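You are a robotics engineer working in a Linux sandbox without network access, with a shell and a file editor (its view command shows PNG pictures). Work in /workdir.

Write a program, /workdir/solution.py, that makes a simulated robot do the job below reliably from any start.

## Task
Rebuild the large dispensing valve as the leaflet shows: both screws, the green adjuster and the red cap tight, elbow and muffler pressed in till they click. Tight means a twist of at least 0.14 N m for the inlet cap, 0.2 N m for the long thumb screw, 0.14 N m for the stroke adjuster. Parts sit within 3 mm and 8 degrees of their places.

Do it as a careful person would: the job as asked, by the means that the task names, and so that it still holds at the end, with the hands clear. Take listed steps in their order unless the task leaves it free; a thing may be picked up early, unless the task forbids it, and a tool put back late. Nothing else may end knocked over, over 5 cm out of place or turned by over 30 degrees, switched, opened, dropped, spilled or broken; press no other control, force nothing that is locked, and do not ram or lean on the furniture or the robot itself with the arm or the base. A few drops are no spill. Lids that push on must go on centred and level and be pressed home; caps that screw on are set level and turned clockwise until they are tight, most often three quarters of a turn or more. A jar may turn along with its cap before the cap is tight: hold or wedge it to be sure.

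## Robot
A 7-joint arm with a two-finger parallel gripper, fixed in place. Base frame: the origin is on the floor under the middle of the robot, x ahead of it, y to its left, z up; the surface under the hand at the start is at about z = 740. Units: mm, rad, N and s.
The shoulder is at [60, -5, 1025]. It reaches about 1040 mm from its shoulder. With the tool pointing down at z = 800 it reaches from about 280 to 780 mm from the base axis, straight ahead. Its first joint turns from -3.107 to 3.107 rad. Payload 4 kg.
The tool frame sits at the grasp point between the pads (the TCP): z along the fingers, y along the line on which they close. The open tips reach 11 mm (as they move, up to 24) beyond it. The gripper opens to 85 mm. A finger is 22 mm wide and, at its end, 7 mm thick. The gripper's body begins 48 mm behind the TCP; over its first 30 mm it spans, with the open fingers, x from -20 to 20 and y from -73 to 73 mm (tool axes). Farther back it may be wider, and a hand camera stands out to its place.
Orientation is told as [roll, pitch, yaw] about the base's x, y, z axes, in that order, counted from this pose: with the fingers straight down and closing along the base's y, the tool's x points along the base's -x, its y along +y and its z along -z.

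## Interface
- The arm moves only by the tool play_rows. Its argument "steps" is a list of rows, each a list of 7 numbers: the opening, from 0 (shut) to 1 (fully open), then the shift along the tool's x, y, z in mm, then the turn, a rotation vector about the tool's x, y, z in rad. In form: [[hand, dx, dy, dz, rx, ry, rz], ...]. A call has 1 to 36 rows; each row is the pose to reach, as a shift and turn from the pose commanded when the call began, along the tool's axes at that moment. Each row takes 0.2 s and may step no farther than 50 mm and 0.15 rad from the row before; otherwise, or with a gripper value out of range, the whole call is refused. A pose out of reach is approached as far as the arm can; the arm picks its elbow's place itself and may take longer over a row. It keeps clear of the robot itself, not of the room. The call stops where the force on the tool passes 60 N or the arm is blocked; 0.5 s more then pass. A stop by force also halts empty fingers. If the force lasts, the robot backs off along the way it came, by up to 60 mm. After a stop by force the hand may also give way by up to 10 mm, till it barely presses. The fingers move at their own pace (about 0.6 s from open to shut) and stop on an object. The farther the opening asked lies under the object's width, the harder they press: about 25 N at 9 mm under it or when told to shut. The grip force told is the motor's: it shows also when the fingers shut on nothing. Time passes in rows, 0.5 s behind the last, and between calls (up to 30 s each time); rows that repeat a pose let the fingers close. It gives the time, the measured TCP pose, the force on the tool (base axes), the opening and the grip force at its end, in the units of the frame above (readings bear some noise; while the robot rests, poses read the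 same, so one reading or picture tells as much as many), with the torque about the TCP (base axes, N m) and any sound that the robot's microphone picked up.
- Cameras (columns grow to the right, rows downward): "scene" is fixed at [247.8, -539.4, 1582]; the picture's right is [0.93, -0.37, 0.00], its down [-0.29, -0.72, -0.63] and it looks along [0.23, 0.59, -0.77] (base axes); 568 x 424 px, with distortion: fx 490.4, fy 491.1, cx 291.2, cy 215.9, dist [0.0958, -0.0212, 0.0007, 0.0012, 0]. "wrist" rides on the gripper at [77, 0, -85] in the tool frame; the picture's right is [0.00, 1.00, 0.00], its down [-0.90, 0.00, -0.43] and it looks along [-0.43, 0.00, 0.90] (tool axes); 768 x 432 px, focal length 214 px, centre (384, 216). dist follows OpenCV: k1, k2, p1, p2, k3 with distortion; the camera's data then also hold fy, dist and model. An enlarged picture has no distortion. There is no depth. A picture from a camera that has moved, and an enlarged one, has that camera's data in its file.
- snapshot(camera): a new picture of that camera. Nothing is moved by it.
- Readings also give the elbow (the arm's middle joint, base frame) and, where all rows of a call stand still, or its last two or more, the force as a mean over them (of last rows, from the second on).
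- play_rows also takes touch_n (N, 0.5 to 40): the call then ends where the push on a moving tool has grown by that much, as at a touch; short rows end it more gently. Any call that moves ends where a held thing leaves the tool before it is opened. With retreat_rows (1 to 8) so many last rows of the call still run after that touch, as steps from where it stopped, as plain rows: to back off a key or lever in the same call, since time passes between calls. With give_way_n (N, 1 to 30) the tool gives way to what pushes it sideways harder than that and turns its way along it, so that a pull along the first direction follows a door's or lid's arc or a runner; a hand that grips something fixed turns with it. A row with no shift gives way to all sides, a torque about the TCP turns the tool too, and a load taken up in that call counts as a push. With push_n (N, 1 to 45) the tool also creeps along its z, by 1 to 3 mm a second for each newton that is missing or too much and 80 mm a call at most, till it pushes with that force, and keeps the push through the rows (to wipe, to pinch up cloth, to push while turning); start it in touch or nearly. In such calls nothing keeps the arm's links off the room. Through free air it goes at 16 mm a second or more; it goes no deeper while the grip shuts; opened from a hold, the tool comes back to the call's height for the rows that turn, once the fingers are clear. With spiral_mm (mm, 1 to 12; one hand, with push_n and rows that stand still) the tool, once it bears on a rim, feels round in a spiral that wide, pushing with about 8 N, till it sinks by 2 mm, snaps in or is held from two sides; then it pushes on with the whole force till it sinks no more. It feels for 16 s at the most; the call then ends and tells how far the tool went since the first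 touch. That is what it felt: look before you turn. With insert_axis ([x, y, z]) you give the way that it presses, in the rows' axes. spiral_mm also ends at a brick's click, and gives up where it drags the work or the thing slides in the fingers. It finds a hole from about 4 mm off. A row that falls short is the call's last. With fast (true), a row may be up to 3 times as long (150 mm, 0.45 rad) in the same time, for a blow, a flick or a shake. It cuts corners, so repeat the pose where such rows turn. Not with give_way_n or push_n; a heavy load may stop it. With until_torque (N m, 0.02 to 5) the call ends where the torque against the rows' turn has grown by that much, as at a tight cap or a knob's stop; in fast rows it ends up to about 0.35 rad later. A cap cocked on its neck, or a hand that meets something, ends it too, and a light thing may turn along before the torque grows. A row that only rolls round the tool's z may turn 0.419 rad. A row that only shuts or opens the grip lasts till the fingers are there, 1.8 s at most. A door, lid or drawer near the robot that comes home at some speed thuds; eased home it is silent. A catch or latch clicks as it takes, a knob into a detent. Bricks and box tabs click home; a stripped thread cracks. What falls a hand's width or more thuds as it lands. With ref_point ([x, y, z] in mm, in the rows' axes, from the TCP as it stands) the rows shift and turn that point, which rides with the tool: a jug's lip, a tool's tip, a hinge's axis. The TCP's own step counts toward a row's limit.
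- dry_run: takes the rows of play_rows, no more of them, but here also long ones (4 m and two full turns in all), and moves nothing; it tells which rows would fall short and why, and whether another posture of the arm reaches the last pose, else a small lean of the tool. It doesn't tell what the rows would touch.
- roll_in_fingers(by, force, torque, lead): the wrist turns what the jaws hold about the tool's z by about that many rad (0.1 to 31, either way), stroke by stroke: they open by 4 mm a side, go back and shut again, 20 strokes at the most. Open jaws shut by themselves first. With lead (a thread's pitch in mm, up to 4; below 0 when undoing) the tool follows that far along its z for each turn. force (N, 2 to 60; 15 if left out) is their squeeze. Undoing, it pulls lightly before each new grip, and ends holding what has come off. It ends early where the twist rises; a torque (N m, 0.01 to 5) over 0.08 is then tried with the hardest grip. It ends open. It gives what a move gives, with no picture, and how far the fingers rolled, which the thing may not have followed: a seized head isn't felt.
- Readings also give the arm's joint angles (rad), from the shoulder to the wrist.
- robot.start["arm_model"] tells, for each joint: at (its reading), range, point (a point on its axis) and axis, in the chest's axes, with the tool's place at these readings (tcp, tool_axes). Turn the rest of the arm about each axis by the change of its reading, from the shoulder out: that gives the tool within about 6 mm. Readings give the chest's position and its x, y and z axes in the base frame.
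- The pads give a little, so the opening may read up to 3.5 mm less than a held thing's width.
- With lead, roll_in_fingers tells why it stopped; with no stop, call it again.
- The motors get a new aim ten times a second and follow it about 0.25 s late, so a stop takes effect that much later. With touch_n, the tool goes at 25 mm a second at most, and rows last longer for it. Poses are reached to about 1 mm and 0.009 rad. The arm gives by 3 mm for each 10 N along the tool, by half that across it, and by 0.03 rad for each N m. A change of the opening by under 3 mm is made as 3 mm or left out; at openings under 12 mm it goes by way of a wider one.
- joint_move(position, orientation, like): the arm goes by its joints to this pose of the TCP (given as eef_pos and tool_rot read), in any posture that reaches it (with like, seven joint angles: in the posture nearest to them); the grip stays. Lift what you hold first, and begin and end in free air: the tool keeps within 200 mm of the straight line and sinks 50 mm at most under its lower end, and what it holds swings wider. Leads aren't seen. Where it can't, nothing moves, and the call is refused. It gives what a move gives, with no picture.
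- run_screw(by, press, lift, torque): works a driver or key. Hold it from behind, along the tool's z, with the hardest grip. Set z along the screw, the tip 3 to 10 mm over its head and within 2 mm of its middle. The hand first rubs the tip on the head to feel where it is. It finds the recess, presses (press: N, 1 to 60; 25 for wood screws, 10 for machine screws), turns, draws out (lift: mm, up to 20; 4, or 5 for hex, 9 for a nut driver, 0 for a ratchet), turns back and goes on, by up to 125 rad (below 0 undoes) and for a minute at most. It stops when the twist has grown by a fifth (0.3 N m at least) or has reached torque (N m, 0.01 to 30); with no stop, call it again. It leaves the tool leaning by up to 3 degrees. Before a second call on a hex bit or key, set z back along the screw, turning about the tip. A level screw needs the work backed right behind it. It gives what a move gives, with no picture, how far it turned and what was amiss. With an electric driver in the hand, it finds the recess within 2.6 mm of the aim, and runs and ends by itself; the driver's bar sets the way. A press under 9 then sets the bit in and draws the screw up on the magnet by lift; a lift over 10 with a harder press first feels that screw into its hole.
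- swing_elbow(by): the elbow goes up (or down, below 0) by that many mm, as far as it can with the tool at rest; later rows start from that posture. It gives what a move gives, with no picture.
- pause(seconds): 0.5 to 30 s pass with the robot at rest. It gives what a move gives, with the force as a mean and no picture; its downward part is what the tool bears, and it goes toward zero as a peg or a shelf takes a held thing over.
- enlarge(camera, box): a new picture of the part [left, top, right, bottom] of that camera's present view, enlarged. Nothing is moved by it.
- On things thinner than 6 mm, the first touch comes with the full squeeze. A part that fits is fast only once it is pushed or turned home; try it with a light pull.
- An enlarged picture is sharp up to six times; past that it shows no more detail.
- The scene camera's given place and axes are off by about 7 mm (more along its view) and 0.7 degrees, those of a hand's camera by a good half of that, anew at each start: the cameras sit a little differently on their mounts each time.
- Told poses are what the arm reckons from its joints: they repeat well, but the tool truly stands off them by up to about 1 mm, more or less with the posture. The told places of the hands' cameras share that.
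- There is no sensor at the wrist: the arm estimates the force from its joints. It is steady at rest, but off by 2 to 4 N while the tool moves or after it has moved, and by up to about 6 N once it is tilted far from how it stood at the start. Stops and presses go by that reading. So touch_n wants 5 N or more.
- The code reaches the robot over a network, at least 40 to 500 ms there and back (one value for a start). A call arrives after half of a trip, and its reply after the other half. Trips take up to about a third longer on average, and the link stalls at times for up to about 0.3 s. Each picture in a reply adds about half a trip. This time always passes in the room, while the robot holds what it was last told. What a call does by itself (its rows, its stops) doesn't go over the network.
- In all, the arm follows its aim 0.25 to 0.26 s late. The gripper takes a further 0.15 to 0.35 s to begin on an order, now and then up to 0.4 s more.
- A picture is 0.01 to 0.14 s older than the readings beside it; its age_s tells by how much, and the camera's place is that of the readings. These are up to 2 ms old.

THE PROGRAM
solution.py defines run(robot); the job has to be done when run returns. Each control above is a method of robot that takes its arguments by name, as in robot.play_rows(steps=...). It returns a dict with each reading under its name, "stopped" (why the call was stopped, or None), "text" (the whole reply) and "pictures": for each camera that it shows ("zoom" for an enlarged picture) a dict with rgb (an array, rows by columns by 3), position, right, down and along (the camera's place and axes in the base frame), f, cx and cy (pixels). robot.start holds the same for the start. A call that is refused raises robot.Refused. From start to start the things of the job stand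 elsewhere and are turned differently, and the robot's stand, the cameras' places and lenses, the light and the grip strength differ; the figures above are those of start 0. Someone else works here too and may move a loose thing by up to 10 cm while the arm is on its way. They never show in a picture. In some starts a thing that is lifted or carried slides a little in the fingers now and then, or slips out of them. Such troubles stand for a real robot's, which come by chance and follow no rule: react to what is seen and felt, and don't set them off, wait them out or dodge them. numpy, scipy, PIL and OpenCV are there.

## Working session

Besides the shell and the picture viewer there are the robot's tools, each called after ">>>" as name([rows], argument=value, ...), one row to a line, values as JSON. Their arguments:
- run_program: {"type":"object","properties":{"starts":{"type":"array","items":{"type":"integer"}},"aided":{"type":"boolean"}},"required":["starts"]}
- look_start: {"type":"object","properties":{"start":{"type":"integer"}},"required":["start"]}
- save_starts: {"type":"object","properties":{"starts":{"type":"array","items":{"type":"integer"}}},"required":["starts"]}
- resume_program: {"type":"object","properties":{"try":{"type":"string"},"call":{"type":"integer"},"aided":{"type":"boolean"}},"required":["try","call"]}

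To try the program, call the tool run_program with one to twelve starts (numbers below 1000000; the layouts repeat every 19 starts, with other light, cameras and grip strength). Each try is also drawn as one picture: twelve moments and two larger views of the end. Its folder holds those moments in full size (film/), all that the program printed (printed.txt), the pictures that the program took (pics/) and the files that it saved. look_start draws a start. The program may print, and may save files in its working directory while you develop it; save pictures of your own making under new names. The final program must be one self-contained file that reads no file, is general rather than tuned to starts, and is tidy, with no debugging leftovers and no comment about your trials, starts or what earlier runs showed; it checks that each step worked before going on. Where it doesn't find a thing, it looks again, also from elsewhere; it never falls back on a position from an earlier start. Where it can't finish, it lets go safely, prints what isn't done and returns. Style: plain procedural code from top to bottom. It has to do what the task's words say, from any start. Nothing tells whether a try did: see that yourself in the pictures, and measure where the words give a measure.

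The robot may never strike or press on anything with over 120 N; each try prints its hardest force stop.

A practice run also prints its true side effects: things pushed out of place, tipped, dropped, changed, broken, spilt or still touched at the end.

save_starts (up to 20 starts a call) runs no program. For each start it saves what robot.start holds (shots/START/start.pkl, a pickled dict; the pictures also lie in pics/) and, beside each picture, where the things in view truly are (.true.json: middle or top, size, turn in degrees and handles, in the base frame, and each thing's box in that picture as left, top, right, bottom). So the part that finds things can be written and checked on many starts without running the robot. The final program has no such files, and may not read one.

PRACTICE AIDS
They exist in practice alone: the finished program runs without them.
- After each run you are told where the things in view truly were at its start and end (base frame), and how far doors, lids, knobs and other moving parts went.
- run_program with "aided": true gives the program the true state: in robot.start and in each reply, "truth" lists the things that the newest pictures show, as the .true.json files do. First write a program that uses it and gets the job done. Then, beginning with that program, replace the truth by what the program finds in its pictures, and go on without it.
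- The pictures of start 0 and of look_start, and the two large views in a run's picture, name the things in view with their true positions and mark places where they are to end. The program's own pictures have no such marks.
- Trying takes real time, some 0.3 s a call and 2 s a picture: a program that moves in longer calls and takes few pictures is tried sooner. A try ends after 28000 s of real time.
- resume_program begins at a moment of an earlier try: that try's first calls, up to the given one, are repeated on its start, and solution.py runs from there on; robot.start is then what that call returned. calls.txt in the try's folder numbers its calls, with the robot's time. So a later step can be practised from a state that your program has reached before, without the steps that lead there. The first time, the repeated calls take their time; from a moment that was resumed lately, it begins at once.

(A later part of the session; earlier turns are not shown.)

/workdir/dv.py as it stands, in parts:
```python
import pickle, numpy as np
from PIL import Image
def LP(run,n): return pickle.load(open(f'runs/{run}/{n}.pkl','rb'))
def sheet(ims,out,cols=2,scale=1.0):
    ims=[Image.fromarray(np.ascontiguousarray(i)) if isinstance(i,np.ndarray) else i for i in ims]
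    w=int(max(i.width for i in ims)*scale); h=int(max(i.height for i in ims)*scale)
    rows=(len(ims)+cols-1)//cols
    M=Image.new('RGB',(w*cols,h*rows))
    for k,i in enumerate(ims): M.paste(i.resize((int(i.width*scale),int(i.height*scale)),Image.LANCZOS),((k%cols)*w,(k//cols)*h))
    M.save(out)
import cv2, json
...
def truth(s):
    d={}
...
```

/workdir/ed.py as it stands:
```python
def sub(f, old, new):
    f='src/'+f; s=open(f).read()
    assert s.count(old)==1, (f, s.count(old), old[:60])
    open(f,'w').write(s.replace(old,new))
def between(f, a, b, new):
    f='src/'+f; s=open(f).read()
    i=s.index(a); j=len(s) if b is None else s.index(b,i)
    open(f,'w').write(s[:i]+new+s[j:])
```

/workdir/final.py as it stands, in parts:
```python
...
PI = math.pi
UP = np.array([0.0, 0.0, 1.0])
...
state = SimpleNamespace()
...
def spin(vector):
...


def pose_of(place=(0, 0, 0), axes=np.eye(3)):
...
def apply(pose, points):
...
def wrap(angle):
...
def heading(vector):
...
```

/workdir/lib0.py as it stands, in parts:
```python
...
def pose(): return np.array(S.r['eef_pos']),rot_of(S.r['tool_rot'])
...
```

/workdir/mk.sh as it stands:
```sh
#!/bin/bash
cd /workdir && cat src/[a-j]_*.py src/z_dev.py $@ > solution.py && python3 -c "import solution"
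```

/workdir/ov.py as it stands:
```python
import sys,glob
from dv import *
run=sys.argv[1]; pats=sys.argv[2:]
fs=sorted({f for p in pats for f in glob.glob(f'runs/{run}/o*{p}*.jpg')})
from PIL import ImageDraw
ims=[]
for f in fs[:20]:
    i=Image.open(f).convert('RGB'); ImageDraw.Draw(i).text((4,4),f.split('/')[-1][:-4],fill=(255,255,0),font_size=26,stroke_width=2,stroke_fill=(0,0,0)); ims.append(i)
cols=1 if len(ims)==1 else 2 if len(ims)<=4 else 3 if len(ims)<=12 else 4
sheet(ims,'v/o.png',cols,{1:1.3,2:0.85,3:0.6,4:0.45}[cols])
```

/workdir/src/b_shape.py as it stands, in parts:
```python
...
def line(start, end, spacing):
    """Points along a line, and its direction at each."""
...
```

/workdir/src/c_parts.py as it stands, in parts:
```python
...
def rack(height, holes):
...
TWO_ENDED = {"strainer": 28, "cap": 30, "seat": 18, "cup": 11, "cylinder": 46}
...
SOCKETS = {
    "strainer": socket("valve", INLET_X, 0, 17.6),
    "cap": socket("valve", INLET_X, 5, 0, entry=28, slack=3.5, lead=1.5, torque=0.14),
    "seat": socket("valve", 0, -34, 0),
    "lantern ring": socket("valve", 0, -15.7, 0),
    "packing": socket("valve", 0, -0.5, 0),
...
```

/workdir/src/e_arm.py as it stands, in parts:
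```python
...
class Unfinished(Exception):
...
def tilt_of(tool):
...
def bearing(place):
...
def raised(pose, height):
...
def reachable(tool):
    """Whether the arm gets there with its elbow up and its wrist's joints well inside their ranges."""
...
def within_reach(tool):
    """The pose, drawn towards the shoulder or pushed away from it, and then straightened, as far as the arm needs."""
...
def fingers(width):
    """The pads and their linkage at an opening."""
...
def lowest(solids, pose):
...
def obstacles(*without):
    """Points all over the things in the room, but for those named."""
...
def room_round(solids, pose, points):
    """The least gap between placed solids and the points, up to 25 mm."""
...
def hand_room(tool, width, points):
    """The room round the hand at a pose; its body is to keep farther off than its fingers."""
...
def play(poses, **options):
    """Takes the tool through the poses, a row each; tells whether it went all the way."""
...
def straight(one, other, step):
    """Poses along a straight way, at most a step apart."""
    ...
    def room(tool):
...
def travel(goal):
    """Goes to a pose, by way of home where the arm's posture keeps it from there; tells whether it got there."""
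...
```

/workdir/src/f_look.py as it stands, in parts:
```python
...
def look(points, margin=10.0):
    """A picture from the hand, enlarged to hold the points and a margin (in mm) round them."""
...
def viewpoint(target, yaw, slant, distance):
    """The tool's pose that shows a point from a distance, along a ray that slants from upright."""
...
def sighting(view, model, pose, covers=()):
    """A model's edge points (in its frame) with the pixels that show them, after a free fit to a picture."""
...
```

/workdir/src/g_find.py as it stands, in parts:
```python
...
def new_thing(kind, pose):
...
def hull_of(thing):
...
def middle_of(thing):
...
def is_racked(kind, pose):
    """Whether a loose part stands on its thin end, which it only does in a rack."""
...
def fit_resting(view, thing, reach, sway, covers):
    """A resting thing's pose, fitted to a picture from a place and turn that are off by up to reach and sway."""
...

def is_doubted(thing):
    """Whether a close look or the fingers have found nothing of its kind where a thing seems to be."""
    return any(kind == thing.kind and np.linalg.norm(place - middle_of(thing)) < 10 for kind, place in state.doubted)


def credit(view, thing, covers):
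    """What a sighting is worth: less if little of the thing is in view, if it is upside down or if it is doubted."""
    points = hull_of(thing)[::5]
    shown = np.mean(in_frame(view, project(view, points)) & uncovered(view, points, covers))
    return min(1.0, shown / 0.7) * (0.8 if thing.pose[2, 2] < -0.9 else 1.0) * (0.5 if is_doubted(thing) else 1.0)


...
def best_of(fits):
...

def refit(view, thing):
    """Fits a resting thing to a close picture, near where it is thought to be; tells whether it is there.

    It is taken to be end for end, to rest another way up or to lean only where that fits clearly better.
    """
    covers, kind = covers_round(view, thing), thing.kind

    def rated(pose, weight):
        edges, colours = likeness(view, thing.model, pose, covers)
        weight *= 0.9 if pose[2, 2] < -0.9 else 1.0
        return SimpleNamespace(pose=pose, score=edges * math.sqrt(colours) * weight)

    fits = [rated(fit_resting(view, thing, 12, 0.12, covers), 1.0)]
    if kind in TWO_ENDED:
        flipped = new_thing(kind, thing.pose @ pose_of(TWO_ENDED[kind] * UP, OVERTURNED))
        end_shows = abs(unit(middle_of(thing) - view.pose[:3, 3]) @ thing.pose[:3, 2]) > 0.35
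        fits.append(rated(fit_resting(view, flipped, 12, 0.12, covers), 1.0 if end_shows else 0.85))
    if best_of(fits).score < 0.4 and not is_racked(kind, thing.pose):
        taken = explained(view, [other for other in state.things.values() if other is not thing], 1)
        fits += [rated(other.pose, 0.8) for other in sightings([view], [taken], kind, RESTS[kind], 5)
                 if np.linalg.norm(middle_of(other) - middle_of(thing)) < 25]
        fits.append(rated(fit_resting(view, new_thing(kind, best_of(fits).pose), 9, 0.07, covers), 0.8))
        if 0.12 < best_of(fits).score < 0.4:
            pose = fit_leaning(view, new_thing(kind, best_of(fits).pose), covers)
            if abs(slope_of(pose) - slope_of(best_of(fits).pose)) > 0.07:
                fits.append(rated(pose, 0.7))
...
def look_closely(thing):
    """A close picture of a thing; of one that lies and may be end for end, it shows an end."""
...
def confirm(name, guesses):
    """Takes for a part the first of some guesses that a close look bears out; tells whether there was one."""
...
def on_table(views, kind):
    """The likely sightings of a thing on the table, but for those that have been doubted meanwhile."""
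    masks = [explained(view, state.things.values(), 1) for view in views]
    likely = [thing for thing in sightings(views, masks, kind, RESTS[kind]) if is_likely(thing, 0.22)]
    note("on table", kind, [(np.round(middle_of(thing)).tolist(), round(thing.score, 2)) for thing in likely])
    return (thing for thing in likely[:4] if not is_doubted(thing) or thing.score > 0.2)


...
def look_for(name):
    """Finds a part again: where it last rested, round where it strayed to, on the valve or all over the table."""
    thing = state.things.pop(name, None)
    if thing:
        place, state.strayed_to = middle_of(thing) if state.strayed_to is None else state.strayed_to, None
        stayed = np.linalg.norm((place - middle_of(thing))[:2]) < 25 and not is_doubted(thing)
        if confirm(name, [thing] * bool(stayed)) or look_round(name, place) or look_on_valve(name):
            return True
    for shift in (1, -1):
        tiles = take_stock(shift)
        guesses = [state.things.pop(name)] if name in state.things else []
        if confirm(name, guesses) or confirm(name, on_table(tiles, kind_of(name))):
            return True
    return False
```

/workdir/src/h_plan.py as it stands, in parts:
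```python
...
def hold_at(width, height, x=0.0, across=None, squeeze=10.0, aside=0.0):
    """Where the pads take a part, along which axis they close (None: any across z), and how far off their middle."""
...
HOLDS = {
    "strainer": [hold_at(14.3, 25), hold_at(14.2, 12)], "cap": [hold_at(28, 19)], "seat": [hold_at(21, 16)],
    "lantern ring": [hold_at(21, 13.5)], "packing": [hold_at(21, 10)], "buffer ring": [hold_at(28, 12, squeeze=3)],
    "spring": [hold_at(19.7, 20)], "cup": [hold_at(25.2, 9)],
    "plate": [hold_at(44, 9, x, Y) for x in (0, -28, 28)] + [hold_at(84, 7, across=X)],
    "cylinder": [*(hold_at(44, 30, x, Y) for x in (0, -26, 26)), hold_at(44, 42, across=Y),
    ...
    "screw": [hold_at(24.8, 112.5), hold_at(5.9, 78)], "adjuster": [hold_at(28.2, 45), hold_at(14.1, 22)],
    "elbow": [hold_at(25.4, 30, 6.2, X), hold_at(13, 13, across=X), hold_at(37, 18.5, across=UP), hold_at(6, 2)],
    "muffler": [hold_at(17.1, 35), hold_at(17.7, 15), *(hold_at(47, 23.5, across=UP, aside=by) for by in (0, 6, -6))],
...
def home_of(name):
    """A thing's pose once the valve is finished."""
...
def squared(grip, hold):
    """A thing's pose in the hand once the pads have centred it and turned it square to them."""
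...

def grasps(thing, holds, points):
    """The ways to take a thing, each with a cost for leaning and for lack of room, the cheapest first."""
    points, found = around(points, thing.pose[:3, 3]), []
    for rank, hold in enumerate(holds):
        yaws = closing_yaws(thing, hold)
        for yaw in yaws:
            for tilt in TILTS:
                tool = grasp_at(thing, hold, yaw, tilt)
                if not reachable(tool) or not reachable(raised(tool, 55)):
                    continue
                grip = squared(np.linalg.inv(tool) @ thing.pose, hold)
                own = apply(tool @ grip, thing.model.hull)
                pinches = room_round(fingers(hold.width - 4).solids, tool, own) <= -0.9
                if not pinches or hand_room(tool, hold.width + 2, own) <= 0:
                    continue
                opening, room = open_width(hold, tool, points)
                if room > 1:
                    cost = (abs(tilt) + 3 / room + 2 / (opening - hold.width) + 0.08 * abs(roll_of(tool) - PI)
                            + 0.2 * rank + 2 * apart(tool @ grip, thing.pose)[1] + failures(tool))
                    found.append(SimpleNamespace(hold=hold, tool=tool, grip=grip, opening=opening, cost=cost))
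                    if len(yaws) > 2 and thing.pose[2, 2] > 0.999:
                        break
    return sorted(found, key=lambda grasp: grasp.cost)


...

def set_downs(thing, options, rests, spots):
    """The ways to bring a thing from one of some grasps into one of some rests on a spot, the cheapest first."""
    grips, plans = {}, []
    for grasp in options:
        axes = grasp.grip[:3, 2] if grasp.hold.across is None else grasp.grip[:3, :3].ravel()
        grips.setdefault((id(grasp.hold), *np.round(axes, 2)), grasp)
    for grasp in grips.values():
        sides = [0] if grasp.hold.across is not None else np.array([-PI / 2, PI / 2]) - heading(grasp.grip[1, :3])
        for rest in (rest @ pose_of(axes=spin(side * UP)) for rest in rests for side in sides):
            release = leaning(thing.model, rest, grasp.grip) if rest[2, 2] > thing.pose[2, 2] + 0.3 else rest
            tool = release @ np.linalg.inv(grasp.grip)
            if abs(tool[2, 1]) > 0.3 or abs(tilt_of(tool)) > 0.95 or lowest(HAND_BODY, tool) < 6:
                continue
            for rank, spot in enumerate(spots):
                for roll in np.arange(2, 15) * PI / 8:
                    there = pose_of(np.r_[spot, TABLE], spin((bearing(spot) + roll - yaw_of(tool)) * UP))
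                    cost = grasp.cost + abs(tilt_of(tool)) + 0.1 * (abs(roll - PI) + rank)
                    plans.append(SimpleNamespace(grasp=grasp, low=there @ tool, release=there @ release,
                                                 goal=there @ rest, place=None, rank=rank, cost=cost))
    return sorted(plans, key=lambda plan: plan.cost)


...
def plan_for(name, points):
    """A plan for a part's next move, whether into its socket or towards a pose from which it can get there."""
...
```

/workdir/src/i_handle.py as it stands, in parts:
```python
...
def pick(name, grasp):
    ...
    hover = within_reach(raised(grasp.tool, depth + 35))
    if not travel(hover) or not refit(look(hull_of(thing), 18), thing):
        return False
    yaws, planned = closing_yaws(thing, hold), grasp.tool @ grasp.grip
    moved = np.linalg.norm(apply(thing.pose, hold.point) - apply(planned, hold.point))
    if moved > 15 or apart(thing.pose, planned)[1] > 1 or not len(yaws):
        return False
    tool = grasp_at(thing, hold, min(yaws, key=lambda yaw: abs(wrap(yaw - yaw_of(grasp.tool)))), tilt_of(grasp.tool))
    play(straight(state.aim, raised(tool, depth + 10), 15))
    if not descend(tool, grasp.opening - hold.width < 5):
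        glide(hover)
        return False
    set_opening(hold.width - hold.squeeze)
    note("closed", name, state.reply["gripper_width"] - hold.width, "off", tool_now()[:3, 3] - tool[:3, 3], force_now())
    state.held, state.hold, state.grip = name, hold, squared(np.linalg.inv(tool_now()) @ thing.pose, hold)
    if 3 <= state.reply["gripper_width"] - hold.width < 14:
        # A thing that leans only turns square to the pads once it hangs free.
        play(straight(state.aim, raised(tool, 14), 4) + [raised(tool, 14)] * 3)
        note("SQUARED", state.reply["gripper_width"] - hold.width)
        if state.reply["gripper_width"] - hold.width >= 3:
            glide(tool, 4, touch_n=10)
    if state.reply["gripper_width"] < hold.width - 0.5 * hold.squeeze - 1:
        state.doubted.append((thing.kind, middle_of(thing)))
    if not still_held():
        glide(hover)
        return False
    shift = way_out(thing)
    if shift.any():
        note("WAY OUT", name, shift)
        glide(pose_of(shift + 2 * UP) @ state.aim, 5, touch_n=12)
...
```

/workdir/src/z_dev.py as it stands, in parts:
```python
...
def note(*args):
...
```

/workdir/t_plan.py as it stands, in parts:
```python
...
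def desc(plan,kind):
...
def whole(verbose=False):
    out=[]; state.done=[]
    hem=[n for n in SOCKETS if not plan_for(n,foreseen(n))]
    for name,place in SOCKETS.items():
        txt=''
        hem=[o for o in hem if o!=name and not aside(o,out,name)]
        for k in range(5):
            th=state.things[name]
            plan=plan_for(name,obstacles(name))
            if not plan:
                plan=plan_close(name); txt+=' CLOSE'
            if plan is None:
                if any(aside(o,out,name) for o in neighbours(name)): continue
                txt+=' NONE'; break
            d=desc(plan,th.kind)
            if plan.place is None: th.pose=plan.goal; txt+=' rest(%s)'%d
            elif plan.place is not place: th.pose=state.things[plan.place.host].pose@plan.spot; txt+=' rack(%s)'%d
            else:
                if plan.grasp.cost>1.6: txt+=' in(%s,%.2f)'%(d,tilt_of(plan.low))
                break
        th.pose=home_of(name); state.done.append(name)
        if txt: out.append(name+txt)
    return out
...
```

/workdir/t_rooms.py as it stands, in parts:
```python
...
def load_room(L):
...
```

```bash
cd /workdir && grep -n "doubt" src/[a-j]*.py | cut -c1-170 && cat > e1.py <<'E'
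from ed import *
sub('g_find.py','''def is_doubted(thing):
    """Whether a close look or the fingers have found nothing of its kind where a thing seems to be."""
    return any(kind''','''def doubts(thing):
    """How often a close look or the fingers have found nothing of its kind where a thing seems to be."""
    return sum(kind''')
sub('g_find.py',"(0.5 if is_doubted(thing) else 1.0)","0.7 ** min(doubts(thing), 2)")
sub('g_find.py',"if not is_doubted(thing) or thing.score > 0.2)","if doubts(thing) < 2 or thing.score > 0.2)")
sub('g_find.py',"but for those that have been doubted meanwhile.","but for faint ones that have been doubted twice.")
sub('g_find.py',"< 25 and not is_doubted(thing)","< 25 and not doubts(thing)")
sub('i_handle.py','''    if state.reply["gripper_width"] < hold.width - 0.5 * hold.squeeze - 1:''','''    if state.reply["gripper_width"] < state.opening + 1.2:''')
sub('g_find.py','''def refit(view, thing):''','''def branch_raised(pose, angle):
    """A lying elbow's pose, rolled about its stem till its branch rises at an angle."""
    return pose @ pose_of(axes=spin(np.sign(pose[2, 1]) * (angle - math.asin(pose[2, 0])) * UP))


def refit(view, thing):''')
sub('g_find.py','''    if best_of(fits).score < 0.4 and not is_racked(kind, thing.pose):''','''    if kind == "elbow" and abs(thing.pose[2, 1]) > 0.7:
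        fits += [rated(fit_resting(view, new_thing(kind, branch_raised(fits[0].pose, angle)), 2, 0.02, covers), 0.97)
                 for angle in (0, 0.3, 0.45, 0.6)]
    if best_of(fits).score < 0.4 and not is_racked(kind, thing.pose):''')
sub('h_plan.py','''hold_at(13, 13, across=X), hold_at(37''','''hold_at(13, 13), hold_at(37''')
sub('h_plan.py','''def grasps(thing, holds, points):''','''def takes_hold(thing, hold, tool):
    """Whether the pads pinch a thing at its hold while the rest of the hand keeps off it."""
    own = apply(tool @ squared(np.linalg.inv(tool) @ thing.pose, hold), thing.model.hull)
    return room_round(fingers(hold.width - 4).solids, tool, own) <= -0.9 and hand_room(tool, hold.width + 2, own) > 0


def grasps(thing, holds, points):''')
sub('h_plan.py','''                if not reachable(tool) or not reachable(raised(tool, 55)):
                    continue
                grip = squared(np.linalg.inv(tool) @ thing.pose, hold)
                own = apply(tool @ grip, thing.model.hull)
                pinches = room_round(fingers(hold.width - 4).solids, tool, own) <= -0.9
                if not pinches or hand_room(tool, hold.width + 2, own) <= 0:
                    continue
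''','''                if not (reachable(tool) and reachable(raised(tool, 55)) and takes_hold(thing, hold, tool)):
                    continue
                grip = squared(np.linalg.inv(tool) @ thing.pose, hold)
''')
sub('i_handle.py','''    play(straight(state.aim, raised(tool, depth + 10), 15))
''','''    if not takes_hold(thing, hold, tool):
        note("STOPPED no hold", name)
        return False
    play(straight(state.aim, raised(tool, depth + 10), 15))
''')
sub('h_plan.py','''        sides = [0] if grasp.hold.across is not None else np.array([-PI / 2, PI / 2]) - heading(grasp.grip[1, :3])
        for rest in (rest @ pose_of(axes=spin(side * UP)) for rest in rests for side in sides):
''','''        for rest in rests if grasp.hold.across is not None else rolled_level(thing.model, rests, grasp.grip):
''')
sub('h_plan.py','''def set_downs(''','''def rolled_level(model, rests, grip):
    """The rests, turned about the thing's own axis so that the pads close along a level line."""
    poses = [rest @ pose_of(axes=spin((heading(rest[2, :3]) + side - heading(grip[1, :3])) * UP))
             for rest in rests for side in (-PI / 2, PI / 2)]
    return [pose for pose in poses if lowest(model.solids, pose) > -1]


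def set_downs(''')
E
PYTHONPATH=. python3 e1.py; ./mk.sh; cat > t_l15.py <<'E'
from t_plan import *
names=list(SOCKETS)
for roll in (0,0.3,0.45,0.6):
    load_room(15); name=kind='elbow'; state.done=names[:names.index(name)]; state.failed=[]
    for n in state.done: state.things[n].pose=home_of(n)
    th=state.things[name]; th.pose=branch_raised(th.pose,roll)
    print(roll,[(desc(SimpleNamespace(grasp=g),kind)) for g in grasps(th,HOLDS[kind],obstacles(name))])
    txt=''
    for i in range(5):
        plan=plan_for(name,obstacles(name))
        if plan is None: txt+=' NONE'; break
        d=desc(plan,kind)
        if plan.place is None: th.pose=plan.goal; txt+=' rest(%s,%.2f -> xz %.2f)'%(d,tilt_of(plan.low),plan.goal[2,0])
        elif plan.place is not SOCKETS[name]: th.pose=state.things[plan.place.host].pose@plan.spot; txt+=' rack(%s)'%d
        else: txt+=' in(%s,%.2f)'%(d,tilt_of(plan.low)); break
    print('   ',txt)
E
python3 t_l15.py
```

```text
src/g_find.py:198:def is_doubted(thing):
src/g_find.py:200:    return any(kind == thing.kind and np.linalg.norm(place - middle_of(thing)) < 10 for kind, place in state.doubted)
src/g_find.py:204:    """What a sighting is worth: less if little of the thing is in view, if it is upside down or if it is doubted."""
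src/g_find.py:207:    return min(1.0, shown / 0.7) * (0.8 if thing.pose[2, 2] < -0.9 else 1.0) * (0.5 if is_doubted(thing) else 1.0)
src/g_find.py:391:        state.doubted.append((thing.kind, middle_of(thing)))
src/g_find.py:414:    """The likely sightings of a thing on the table, but for those that have been doubted meanwhile."""
src/g_find.py:418:    return (thing for thing in likely[:4] if not is_doubted(thing) or thing.score > 0.2)
src/g_find.py:491:        stayed = np.linalg.norm((place - middle_of(thing))[:2]) < 25 and not is_doubted(thing)
src/i_handle.py:72:        state.doubted.append((thing.kind, middle_of(thing)))
src/j_job.py:164:                state.doubted.append((thing.kind, middle_of(thing)))
src/j_job.py:201:        state.doubted.append((thing.kind, middle_of(thing)))
src/j_job.py:248:    state.things, state.clutter, state.done, state.failed, state.doubted = {}, np.zeros((0, 3)), [], [], []
0 ['h1 t-0.65 o24 c1.4', 'h3 t-0.65 o24 c1.7', 'h3 t0.65 o16 c2.1', 'h1 t-0.50 o7 c2.9']
     rest(h1 t-0.65 o24 c1.4,-0.65 -> xz 0.00) in(h0 t-0.65 o24 c1.1,0.92)
0.3 ['h3 t-0.65 o24 c1.7', 'h3 t0.65 o16 c2.1']
     rest(h3 t-0.65 o24 c1.7,-0.65 -> xz 0.30) in(h0 t0.92 o24 c1.9,-0.65)
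0.45 ['h3 t-0.65 o24 c1.7', 'h3 t0.65 o16 c2.1']
     rest(h3 t-0.65 o24 c1.7,-0.65 -> xz 0.43) in(h0 t0.92 o24 c2.2,-0.65)
0.6 ['h3 t-0.65 o24 c1.7', 'h3 t0.65 o16 c2.1']
     NONE
```

```bash
cd /workdir && sed -i 's/for angle in (0, 0.3, 0.45, 0.6)\]/for angle in (0, 0.3, 0.45)]/' src/g_find.py && ./mk.sh && cat z_elbow.py && timeout 550 python3 t_plan.py 0,3,5,13,15
```

```text
FAST = True
_install2 = install
def install(name):
    if name not in ('plate', 'cylinder', 'cover', 'second screw', 'elbow', 'muffler'): return
    if name == 'elbow':
        k = int(abs(state.things['valve'].pose[1, 3]) + state.things['valve'].pose[0, 3]) 
        _plan = plan_insertion
        twist = TWISTS[int(open('/dev/null').read() or 0) if False else int(round(state.robot.start['pictures']['scene']['f'] * 1000)) % len(TWISTS)]
        note('TURNING twist', twist)
        SEATED_TURNS['elbow'] = (twist,)
    _install2(name)
TWISTS = [0.13, -0.3, 0.7, -1.4, -0.15, 2.9]
def move_aside(name, _m=move_aside):
    return _m(name) if name in ('plate', 'cylinder', 'cover', 'second screw', 'elbow', 'muffler') else True
0 27s piston rest(h0 t0.00 o24 c0.5) in(h0 t-0.65 o10 c2.0,0.92); elbow rest(h0 t0.00 o24 c0.2); muffler rest(h0 t0.00 o24 c0.4)
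3 23s buffer ring rest(h0 t0.20 o24 c0.4); piston rest(h2 t0.00 o16 c1.3) in(h0 t0.65 o10 c2.1,-0.92); muffler rest(h1 t0.00 o24 c0.4)
5 36s plate rest(h1 t0.20 o24 c0.7); piston rest(h2 t0.00 o24 c0.8); adjuster rest(h0 t0.00 o24 c0.2); elbow rest(h1 t0.00 o24 c0.8)
13 49s cup rest(h0 t-0.20 o24 c0.7); adjuster rest(h1 t-0.20 o24 c0.7); muffler rest(h0 t0.00 o24 c0.2)
15 46s seat rest(h0 t0.20 o24 c0.5); packing rest(h0 t0.80 o24 c1.5); plate CLOSE rest(h3 t0.50 o1 c3.4); piston rest(h1 t0.00 o24 c0.9); elbow rest(h1 t-0.65 o24 c1.4)
```

```bash
cd /workdir && cat > z_e2.py <<'E'

FAST = True
_install2 = install
_keep = ('plate', 'cylinder', 'cover', 'elbow')
def install(name):
    if name in _keep: _install2(name)
def move_aside(name, _m=move_aside):
    return _m(name) if name in _keep else True
E
./mk.sh z_e2.py
```

```text
(no output)
```

>>> run_program(starts=[262,281,300,271])

```text
start 262: the program ran to its end; ended at 515 s after 211 calls; force stops 0; side effects: none; picture: runs/039_start262/film.png
truly, at the start (base frame, mm): carbide seat middle [663.0, 398.0, 749.0], turned -104.0 degrees; lantern ring middle [626.0, 258.0, 747.0], turned 109.0 degrees; stem packing middle [834.0, 400.0, 746.0], turned 177.0 degrees; isolator plate middle [874.0, -148.0, 746.0], turned 100.0 degrees; air cylinder middle [445.0, 113.0, 767.0], turned 48.0 degrees; buffer ring middle [725.0, 163.0, 746.0], turned -44.0 degrees; closing spring middle [497.0, 359.0, 753.0], turned 102.0 degrees; spring cup middle [455.0, 396.0, 745.0], turned 83.0 degrees; cylinder cover middle [587.0, -135.0, 755.0], turned -76.0 degrees; inlet strainer middle [667.0, 242.0, 754.0], turned -69.0 degrees; needle piston middle [711.0, 115.0, 755.0], turned 42.0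 degrees; inlet cap middle [529.0, 234.0, 755.0], turned -171.0 degrees; long thumb screw middle [718.0, -88.0, 803.0], turned -90.0 degrees; long thumb screw middle [718.0, -212.0, 803.0], turned -90.0 degrees; stroke adjuster middle [407.0, 257.0, 751.0], turned -121.0 degrees; air elbow middle [561.0, 13.0, 749.0], turned 145.0 degrees
truly, at the end (base frame, mm): carbide seat middle [663.0, 398.0, 749.0], turned -104.0 degrees; lantern ring middle [626.0, 258.0, 747.0], turned 109.0 degrees; stem packing middle [834.0, 400.0, 746.0], turned 177.0 degrees; isolator plate middle [618.0, 80.0, 818.0], turned -90.0 degrees; air cylinder middle [618.0, 80.0, 851.0], turned -90.0 degrees; buffer ring middle [725.0, 163.0, 746.0], turned -44.0 degrees; closing spring middle [497.0, 359.0, 753.0], turned 102.0 degrees; spring cup middle [455.0, 396.0, 745.0], turned 83.0 degrees; cylinder cover middle [618.0, 45.0, 886.0], turned -90.0 degrees; inlet strainer middle [667.0, 242.0, 754.0], turned -69.0 degrees; needle piston middle [711.0, 115.0, 755.0], turned 42.0 degrees; inlet cap middle [529.0, 234.0, 755.0], turned -171.0 degrees; long thumb screw middle [718.0, -88.0, 803.0], turned -90.0 degrees; long thumb screw middle [718.0, -212.0, 803.0], turned -90.0 degrees; stroke adjuster middle [407.0, 257.0, 751.0], turned -121.0 degrees; air elbow middle [561.0, 13.0, 749.0], turned 145.0 degrees
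Stopped: the elbow can't be found. Not done: strainer, cap, seat, lantern ring, packing, buffer ring, piston, spring, cup, first screw, second screw, adjuster, elbow, muffler.
[ 130] stock {} missing []
[ 283] STOPPED no hold elbow
[ 422] stock {'piston': 0.29} missing ['elbow']
[ 498] stock {'elbow': np.float64(0.17)} missing []
done 3

start 281: the program ran to its end; ended at 473 s after 211 calls; force stops 0; side effects: none; picture: runs/039_start281/film.png
truly, at the start (base frame, mm): carbide seat middle [663.0, 398.0, 749.0], turned -104.0 degrees; lantern ring middle [626.0, 258.0, 747.0], turned 109.0 degrees; stem packing middle [834.0, 400.0, 746.0], turned 177.0 degrees; isolator plate middle [874.0, -148.0, 746.0], turned 100.0 degrees; air cylinder middle [444.0, 113.0, 767.0], turned 48.0 degrees; buffer ring middle [725.0, 163.0, 746.0], turned -44.0 degrees; closing spring middle [497.0, 359.0, 753.0], turned 102.0 degrees; spring cup middle [455.0, 396.0, 745.0], turned 83.0 degrees; cylinder cover middle [587.0, -134.0, 755.0], turned -76.0 degrees; inlet strainer middle [667.0, 242.0, 754.0], turned -69.0 degrees; needle piston middle [711.0, 115.0, 755.0], turned 42.0 degrees; inlet cap middle [529.0, 234.0, 755.0], turned -171.0 degrees; long thumb screw middle [718.0, -88.0, 803.0], turned -90.0 degrees; long thumb screw middle [718.0, -212.0, 803.0], turned -90.0 degrees; stroke adjuster middle [407.0, 257.0, 751.0], turned -121.0 degrees; air elbow middle [561.0, 13.0, 749.0], turned 145.0 degrees
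truly, at the end (base frame, mm): lantern ring middle [626.0, 258.0, 747.0], turned 109.0 degrees; stem packing middle [834.0, 400.0, 746.0], turned 177.0 degrees; isolator plate middle [618.0, 81.0, 818.0], turned -90.0 degrees; air cylinder middle [618.0, 81.0, 851.0], turned -90.0 degrees; closing spring middle [497.0, 359.0, 753.0], turned 102.0 degrees; spring cup middle [455.0, 396.0, 745.0], turned 83.0 degrees; cylinder cover middle [618.0, 46.0, 886.0], turned -90.0 degrees; inlet strainer middle [667.0, 242.0, 754.0], turned -69.0 degrees; needle piston middle [711.0, 115.0, 755.0], turned 42.0 degrees; inlet cap middle [529.0, 234.0, 755.0], turned -171.0 degrees; long thumb screw middle [718.0, -88.0, 803.0], turned -90.0 degrees; long thumb screw middle [718.0, -212.0, 803.0], turned -90.0 degrees; stroke adjuster middle [407.0, 257.0, 751.0], turned -121.0 degrees; air elbow middle [561.0, 13.0, 749.0], turned 145.0 degrees; exhaust muffler middle [644.0, 313.0, 749.0], turned -104.0 degrees
Stopped: the elbow can't be found. Not done: strainer, cap, seat, lantern ring, packing, buffer ring, piston, spring, cup, first screw, second screw, adjuster, elbow, muffler.
[ 120] stock {'tall rack': 0.27} missing []
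[ 264] STOPPED no hold elbow
[ 391] stock {'tall rack': 0.27, 'piston': 0.29} missing ['elbow']
[ 458] stock {'tall rack': 0.27, 'cup': 0.26, 'elbow': np.float64(0.18)} missing []
done 3

start 300: the program ran to its end; ended at 491 s after 226 calls; force stops 0; side effects: none; picture: runs/039_start300/film.png
truly, at the start (base frame, mm): carbide seat middle [663.0, 398.0, 749.0], turned -104.0 degrees; lantern ring middle [626.0, 258.0, 747.0], turned 109.0 degrees; stem packing middle [834.0, 400.0, 746.0], turned 177.0 degrees; isolator plate middle [874.0, -148.0, 746.0], turned 100.0 degrees; air cylinder middle [445.0, 113.0, 767.0], turned 48.0 degrees; buffer ring middle [725.0, 163.0, 746.0], turned -44.0 degrees; closing spring middle [497.0, 359.0, 753.0], turned 102.0 degrees; spring cup middle [455.0, 396.0, 745.0], turned 83.0 degrees; cylinder cover middle [587.0, -135.0, 755.0], turned -76.0 degrees; inlet strainer middle [667.0, 242.0, 754.0], turned -69.0 degrees; needle piston middle [711.0, 115.0, 755.0], turned 42.0 degrees; inlet cap middle [529.0, 234.0, 755.0], turned -171.0 degrees; long thumb screw middle [718.0, -88.0, 803.0], turned -90.0 degrees; long thumb screw middle [718.0, -212.0, 803.0], turned -90.0 degrees; stroke adjuster middle [407.0, 257.0, 751.0], turned -121.0 degrees; air elbow middle [561.0, 13.0, 749.0], turned 145.0 degrees
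truly, at the end (base frame, mm): carbide seat middle [663.0, 398.0, 749.0], turned -104.0 degrees; lantern ring middle [626.0, 258.0, 747.0], turned 109.0 degrees; stem packing middle [834.0, 400.0, 746.0], turned 177.0 degrees; isolator plate middle [618.0, 80.0, 818.0], turned -90.0 degrees; air cylinder middle [618.0, 80.0, 851.0], turned -90.0 degrees; buffer ring middle [725.0, 163.0, 746.0], turned -44.0 degrees; closing spring middle [497.0, 359.0, 753.0], turned 102.0 degrees; spring cup middle [455.0, 396.0, 745.0], turned 83.0 degrees; cylinder cover middle [618.0, 45.0, 886.0], turned -90.0 degrees; inlet strainer middle [667.0, 242.0, 754.0], turned -69.0 degrees; needle piston middle [711.0, 115.0, 755.0], turned 42.0 degrees; inlet cap middle [529.0, 234.0, 755.0], turned -171.0 degrees; long thumb screw middle [718.0, -88.0, 803.0], turned -90.0 degrees; long thumb screw middle [718.0, -212.0, 803.0], turned -90.0 degrees; stroke adjuster middle [407.0, 257.0, 751.0], turned -121.0 degrees; air elbow middle [561.0, 13.0, 749.0], turned 145.0 degrees
Stopped: the elbow can't be found. Not done: strainer, cap, seat, lantern ring, packing, buffer ring, piston, spring, cup, first screw, second screw, adjuster, elbow, muffler.
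[ 118] stock {'first screw': 0.3} missing ['cup']
[ 158] LOST plate 73.90 stopped in row 3: the held thing left the tool; the commanded pose is now the measured one None
[ 283] STOPPED no hold elbow
[ 408] stock {} missing ['elbow']
[ 473] stock {'elbow': np.float64(0.18), 'first screw': 0.3} missing ['cup']
done 3

start 271: the program ran to its end; ended at 531 s after 271 calls; force stops 0; side effects: none; picture: runs/039_start271/film.png
truly, at the start (base frame, mm): carbide seat middle [395.0, 256.0, 749.0], turned -99.0 degrees; lantern ring middle [511.0, -165.0, 747.0], turned 155.0 degrees; stem packing middle [348.0, 205.0, 746.0], turned -90.0 degrees; isolator plate middle [716.0, -344.0, 746.0], turned 12.0 degrees; air cylinder middle [355.0, -209.0, 767.0], turned 32.0 degrees; buffer ring middle [583.0, 125.0, 746.0], turned -142.0 degrees; closing spring middle [461.0, 320.0, 753.0], turned 47.0 degrees; spring cup middle [310.0, 249.0, 745.0], turned -24.0 degrees; cylinder cover middle [393.0, -31.0, 755.0], turned -17.0 degrees; inlet strainer middle [600.0, 80.0, 754.0], turned 19.0 degrees; needle piston middle [537.0, -326.0, 754.0], turned 162.0 degrees; inlet cap middle [683.0, -20.0, 755.0], turned 178.0 degrees; long thumb screw middle [618.0, -188.0, 803.0], turned -90.0 degrees; long thumb screw middle [618.0, -312.0, 803.0], turned -90.0 degrees; stroke adjuster middle [627.0, 18.0, 751.0], turned 90.0 degrees; air elbow middle [416.0, 58.0, 746.0], turned -20.0 degrees
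truly, at the end (base frame, mm): carbide seat middle [395.0, 256.0, 749.0], turned -99.0 degrees; lantern ring middle [511.0, -165.0, 747.0], turned 155.0 degrees; stem packing middle [348.0, 205.0, 746.0], turned -90.0 degrees; isolator plate middle [518.0, -20.0, 818.0], turned -90.0 degrees; air cylinder middle [518.0, -20.0, 851.0], turned -90.0 degrees; buffer ring middle [583.0, 125.0, 746.0], turned -142.0 degrees; closing spring middle [461.0, 320.0, 753.0], turned 47.0 degrees; spring cup middle [310.0, 249.0, 745.0], turned -24.0 degrees; cylinder cover middle [518.0, -55.0, 886.0], turned -90.0 degrees; inlet strainer middle [600.0, 80.0, 754.0], turned 19.0 degrees; needle piston middle [537.0, -326.0, 754.0], turned 162.0 degrees; inlet cap middle [683.0, -20.0, 755.0], turned 178.0 degrees; long thumb screw middle [618.0, -188.0, 803.0], turned -90.0 degrees; long thumb screw middle [618.0, -312.0, 803.0], turned -90.0 degrees; stroke adjuster middle [627.0, 18.0, 751.0], turned 90.0 degrees; air elbow middle [411.0, -291.0, 746.0], turned -129.0 degrees
Stopped: the elbow can't be got into its place. Not done: strainer, cap, seat, lantern ring, packing, buffer ring, piston, spring, cup, first screw, second screw, adjuster, elbow, muffler.
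[ 125] stock {'second screw': 0.29} missing []
done 3
```

```bash
cd /workdir; for s in 262 271; do echo == $s; sed -n '/checkpoint 3/,$p' runs/039_start$s/log.txt | grep -v checkpoint | cut -c1-200 | head -48; done; ls runs/039_start262/*.jpg runs/039_start271/*.jpg | grep elbow | xargs -n1 basename | tr '\n' ' '
```

```text
== 262
[ 270] plan elbow pick 13 0.95 -0.65 37 put None [542.7, -134.55, 768.47] -4.19 -0.65
[ 270] tight travel 5.24 11.42
[ 283] refit elbow [0.38, 0.38, 0.41, 0.48] moved [1.72, 1.31, 0.0] up 0.00
[ 283] STOPPED no hold elbow
[ 283] tight travel 10.14 11.43
[ 293] refit elbow [0.012, 0.016, 0.029, 0.031, 0.028] moved [9.62, -9.81, 0.0] up 0.00
[ 297] on table elbow [([563.0, 19.0, 746.0], np.float64(0.18))]
[ 301] refit elbow [0.025, 0.023, 0.008, 0.0, 0.025] moved [1.03, -7.54, -0.0] up -0.00
[ 308] on table elbow [([563.0, 19.0, 746.0], np.float64(0.13))]
[ 317] on table elbow [([563.0, 18.0, 746.0], np.float64(0.18))]
[ 340] perched elbow [([-44.0, -55.0, -59.0], np.float64(-0.0), np.float64(0.07)), ([-44.0, -54.0, -59.0], np.float64(0.0), np.float64(0.06)), ([-47.0, -49.0, -59.0], np.float64(-0.0), np.float64(0.04
[ 422] screw in rack 0.33 [-0.47, -62.8, 4.0]
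[ 422] screw in rack 0.04 [4.23, 0.81, 4.0]
[ 422] screw in rack 0.38 [-0.43, 62.53, 4.0]
[ 422] stock {'piston': 0.29} missing ['elbow']
[ 422] on table elbow []
[ 498] screw in rack 0.31 [-0.43, -62.45, 4.0]
[ 498] screw in rack 0.02 [2.59, 0.5, 4.0]
[ 498] screw in rack 0.35 [-0.38, 62.48, 4.0]
[ 498] stock {'elbow': np.float64(0.17)} missing []
[ 508] refit elbow [0.028, 0.032, 0.009, 0.001, 0.029] moved [0.02, 3.08, -0.0] up 0.00
[ 508] on table elbow [([564.0, 19.0, 746.0], 0.17), ([564.0, 20.0, 746.0], 0.15)]
== 271
[ 256] plan elbow pick 13 -1.93 0.00 37 put None [401.81, -291.27, 766.81] -3.83 0.00
[ 267] refit elbow [0.51, 0.5, 0.32, 0.32] moved [-0.5, -0.17, 0.0] up -0.00
[ 274] closed elbow -0.10 off [0.52, -0.17, -0.01] [1.8, 0.1, -0.3]
[ 275] lifted [-0.2, -0.8, -1.2]
[ 284] set down [-0.42, -0.42, 0.3] [0.8, 1.0, -0.8]
[ 286] plan elbow pick 25.40 -3.83 0.00 49.40 put None [418.86, -297.34, 766.39] -3.83 -0.00
[ 289] refit elbow [0.51, 0.49, 0.3, 0.3] moved [-1.06, 0.07, -0.0] up 0.00
[ 294] closed elbow 0.30 off [0.06, 0.86, -0.29] [0.4, -0.5, -3.3]
[ 296] lifted [1.2, -0.9, -2.4]
[ 300] set down [-0.17, -0.08, 0.3] [-1.2, 2.0, -1.9]
[ 303] plan elbow pick 25.40 -3.83 0.00 49.40 put None [418.86, -297.34, 766.39] -3.83 0.00
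[ 306] refit elbow [0.52, 0.51, 0.32, 0.32] moved [0.29, 0.12, -0.0] up 0.00
[ 311] closed elbow 0.30 off [0.12, 0.34, 0.11] [0.0, 0.2, -1.3]
[ 313] lifted [0.4, -2.6, -1.7]
[ 317] set down [0.54, 0.16, -0.2] [-1.7, 0.2, -3.8]
[ 319] plan elbow pick 25.40 -3.83 0.00 49.40 put None [418.86, -297.34, 766.39] -3.83 0.00
[ 322] refit elbow [0.51, 0.5, 0.31, 0.31] moved [0.45, 0.35, -0.0] up -0.00
[ 328] closed elbow 0.30 off [-0.0, -0.27, 0.31] [1.0, -0.4, -0.7]
[ 329] lifted [0.6, -0.3, -2.7]
[ 333] set down [0.41, -0.05, 0.0] [0.3, 0.3, -1.7]
[ 335] plan elbow pick 25.40 -3.83 0.00 49.40 put None [418.86, -297.34, 766.39] -3.83 0.00
[ 338] refit elbow [0.5, 0.5, 0.33, 0.33] moved [0.42, 0.01, -0.0] up -0.00
[ 344] closed elbow 0.30 off [0.01, 0.22, -0.39] [1.2, -0.3, -2.6]
[ 345] lifted [0.5, -1.4, -1.5]
[ 349] set down [0.45, 0.35, -0.09] [-1.5, 0.1, -2.4]
[ 352] plan elbow pick 25.40 -3.83 0.00 49.40 put None [418.86, -297.34, 766.39] -3.83 0.00
[ 354] refit elbow [0.52, 0.5, 0.32, 0.31] moved [0.06, 0.61, -0.0] up 0.00
[ 359] closed elbow 0.30 off [0.57, 0.24, -0.09] [0.4, -1.5, -1.9]
[ 361] lifted [0.3, -0.9, -2.5]
[ 364] set down [-0.178, -0.078, -0.098] [-1.6, -0.7, -1.5]
[ 367] plan elbow pick 25.40 -3.83 0.00 49.40 put None [418.86, -297.34, 766.39] -3.83 0.00
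[ 369] refit elbow [0.51, 0.49, 0.31, 0.32] moved [0.014, -0.078, -0.0] up -0.00
[ 375] closed elbow 0.30 off [-0.21, 0.6, -0.39] [-0.3, 0.4, -1.5]
[ 376] lifted [-1.8, -3.4, -3.4]
[ 380] set down [0.76, 0.09, 0.33] [1.1, 0.1, -1.5]
[ 383] plan elbow pick 25.40 -3.83 0.00 49.40 put None [418.86, -297.34, 766.39] -3.83 0.00
[ 385] refit elbow [0.5, 0.49, 0.32, 0.32] moved [0.41, -0.14, -0.0] up -0.00
[ 391] closed elbow 0.30 off [0.27, 0.34, -0.49] [-0.2, -0.3, -0.7]
[ 392] lifted [-2.1, -1.5, -3.2]
[ 396] set down [0.45, 0.33, 1.81] [0.0, -1.3, -0.4]
[ 399] plan elbow pick 25.40 -3.83 0.00 49.40 put None [418.86, -297.34, 766.39] -3.83 0.00
[ 402] refit elbow [0.51, 0.49, 0.32, 0.32] moved [-0.51, 0.72, -0.0] up -0.00
[ 408] closed elbow 0.30 off [0.29, -0.25, 0.21] [0.8, 0.0, -3.3]
[ 409] lifted [0.2, -3.5, -3.4]
[ 413] set down [0.15, 0.18, 0.2] [0.4, -0.8, -1.2]
[ 416] plan elbow pick 25.40 -3.83 0.00 49.40 put None [418.86, -297.34, 766.39] -3.83 0.00
[ 418] refit elbow [0.51, 0.49, 0.31, 0.31] moved [-0.13, 0.44, -0.0] up -0.00
[ 423] closed elbow 0.30 off [-0.107, -0.171, 0.014] [0.5, -1.6, -1.7]
o018_refit_elbow.jpg o019_refit_elbow.jpg o020_look_for_elbow.jpg o021_refit_elbow.jpg o022_look_for_elbow.jpg o023_look_for_elbow.jpg o024_valve_elbow.jpg o025_valve_elbow.jpg o026_valve_elbow.jpg o027_valve_elbow.jpg o030_refit_elbow.jpg o018_refit_elbow.jpg o019_refit_elbow.jpg o020_refit_elbow.jpg o021_refit_elbow.jpg o022_refit_elbow.jpg o023_refit_elbow.jpg o024_refit_elbow.jpg o025_refit_elbow.jpg o026_refit_elbow.jpg o027_refit_elbow.jpg o028_refit_elbow.jpg o029_refit_elbow.jpg o030_refit_elbow.jpg o031_refit_elbow.jpg o032_refit_elbow.jpg o033_refit_elbow.jpg 
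```

```bash
cd /workdir && python3 ov.py 039_start262 018_ 019_ 021_ 030_
```

```text
(no output)
```

View /workdir/v/o.png

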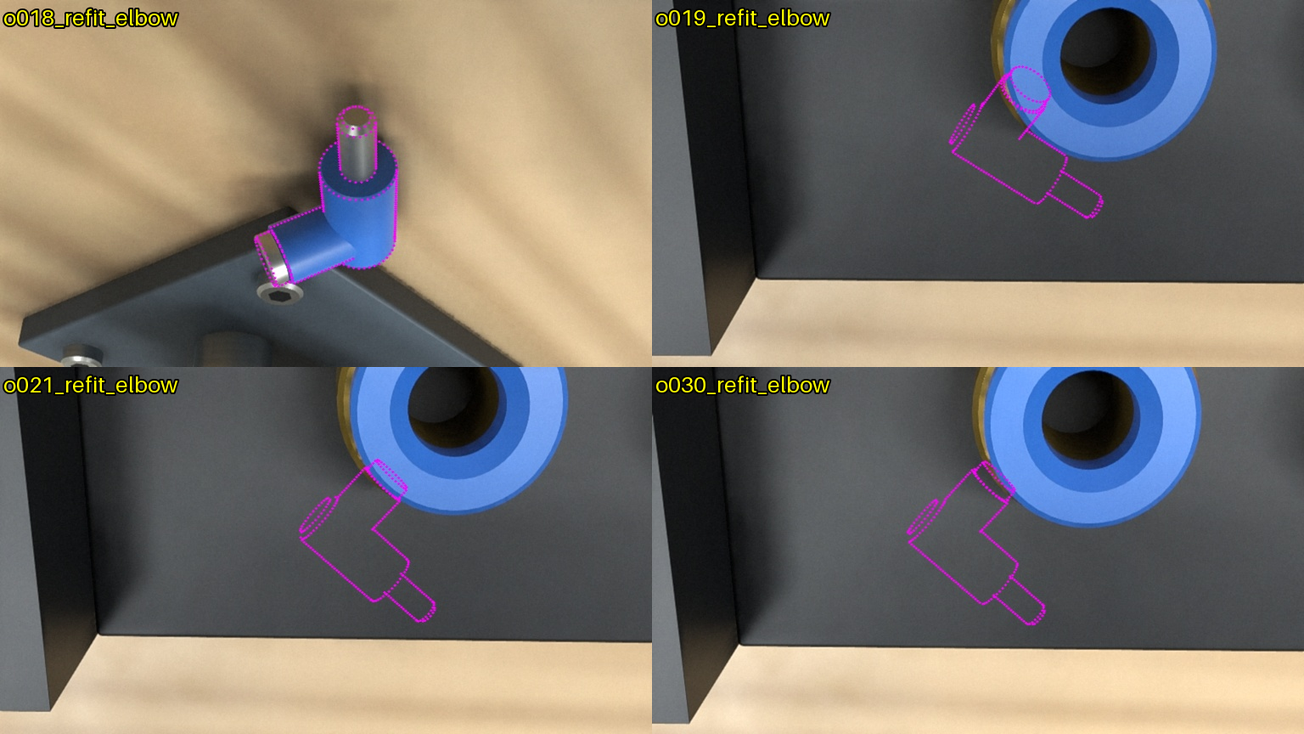

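```bash
cd /workdir && cat > e1.py <<'E'
from ed import *
between('f_look.py','def look_from(','def sighting(','''def vantage(points, yaw, slant, distance):
    """A viewpoint on some points, farther off where the hand lacks room."""
    middle, others = (points.min(axis=0) + points.max(axis=0)) / 2, obstacles()
    for farther in range(0, 400, 25):
        tool = within_reach(raised(viewpoint(middle, yaw, slant, distance), farther))
        if hand_room(tool, state.opening, others) > 15:
            break
    return tool


def look_from(points, yaw, slant, distance, margin):
    """Takes the camera to a viewpoint on some points, and gives a picture of them."""
    travel(vantage(points, yaw, slant, distance))
    return look(points, margin)


''')
between('g_find.py','def look_closely(','def confirm(','''def look_closely(thing):
    """A close picture of a thing along a clear line of sight; if it may lie end for end, it shows one end."""
    points, others, yaw = hull_of(thing), spatial.cKDTree(obstacles()), bearing(thing.pose[:3, 3]) + PI
    sides = [(yaw, 0.3), (yaw + PI / 2, 0.35), (yaw - PI / 2, 0.35), (yaw, -0.3)]
    if thing.kind in TWO_ENDED and abs(thing.pose[2, 2]) < 0.5:
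        yaw += wrap(2 * (heading(thing.pose[:3, 2]) - yaw)) / 2
        sides = [(yaw, 0.6), (yaw, -0.45)] + sides

    def clearance(tool):
        ray = line(middle_of(thing), (tool @ state.camera)[:3, 3], 5)[0][8:]
        return min(others.query(ray)[0].min(), 20)

    travel(max((vantage(points, yaw, slant, 220) for yaw, slant in sides), key=clearance))
    return look(points, 25)


''')
E
cat ed.py; PYTHONPATH=. python3 e1.py; grep -n -A22 "^def vantage" src/f_look.py; grep -n -B2 -A22 "^def look_closely" src/g_find.py
```

```text
def sub(f, old, new):
    f='src/'+f; s=open(f).read()
    assert s.count(old)==1, (f, s.count(old), old[:60])
    open(f,'w').write(s.replace(old,new))
def between(f, a, b, new):
    f='src/'+f; s=open(f).read()
    i=s.index(a); j=len(s) if b is None else s.index(b,i)
    open(f,'w').write(s[:i]+new+s[j:])
39:def vantage(points, yaw, slant, distance):
40-    """A viewpoint on some points, farther off where the hand lacks room."""
41-    middle, others = (points.min(axis=0) + points.max(axis=0)) / 2, obstacles()
42-    for farther in range(0, 400, 25):
43-        tool = within_reach(raised(viewpoint(middle, yaw, slant, distance), farther))
44-        if hand_room(tool, state.opening, others) > 15:
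45-            break
46-    return tool
47-
48-
49-def look_from(points, yaw, slant, distance, margin):
50-    """Takes the camera to a viewpoint on some points, and gives a picture of them."""
51-    travel(vantage(points, yaw, slant, distance))
52-    return look(points, margin)
53-
54-
55-def sighting(view, model, pose, covers=()):
56-    """A model's edge points (in its frame) with the pixels that show them, after a free fit to a picture."""
57-    for _ in range(2):
58-        pose, match = refine([view], model, pose, (4, 4, 6, 0.015, 0.015, 0.015), None, (4, 3, 2, 2), covers)
59-    points, pixels, normals = seen_edges(view, model, pose, covers)
60-    offsets, clear = edge_offsets(view, pixels, normals, 2)
61-    weights = clear / (1 + (1.25 * offsets) ** 2) ** 2
401-
402-
403:def look_closely(thing):
404-    """A close picture of a thing along a clear line of sight; if it may lie end for end, it shows one end."""
405-    points, others, yaw = hull_of(thing), spatial.cKDTree(obstacles()), bearing(thing.pose[:3, 3]) + PI
406-    sides = [(yaw, 0.3), (yaw + PI / 2, 0.35), (yaw - PI / 2, 0.35), (yaw, -0.3)]
407-    if thing.kind in TWO_ENDED and abs(thing.pose[2, 2]) < 0.5:
408-        yaw += wrap(2 * (heading(thing.pose[:3, 2]) - yaw)) / 2
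409-        sides = [(yaw, 0.6), (yaw, -0.45)] + sides
410-
411-    def clearance(tool):
412-        ray = line(middle_of(thing), (tool @ state.camera)[:3, 3], 5)[0][8:]
413-        return min(others.query(ray)[0].min(), 20)
414-
415-    travel(max((vantage(points, yaw, slant, 220) for yaw, slant in sides), key=clearance))
416-    return look(points, 25)
417-
418-
419-def confirm(name, guesses):
420-    """Takes for a part the first of some guesses that a close look bears out; tells whether there was one."""
421-    for thing in guesses:
422-        if refit(look_closely(thing), thing):
423-            state.things[name] = thing
424-            note("found again", name, thing.pose, thing.score)
425-            return True
```

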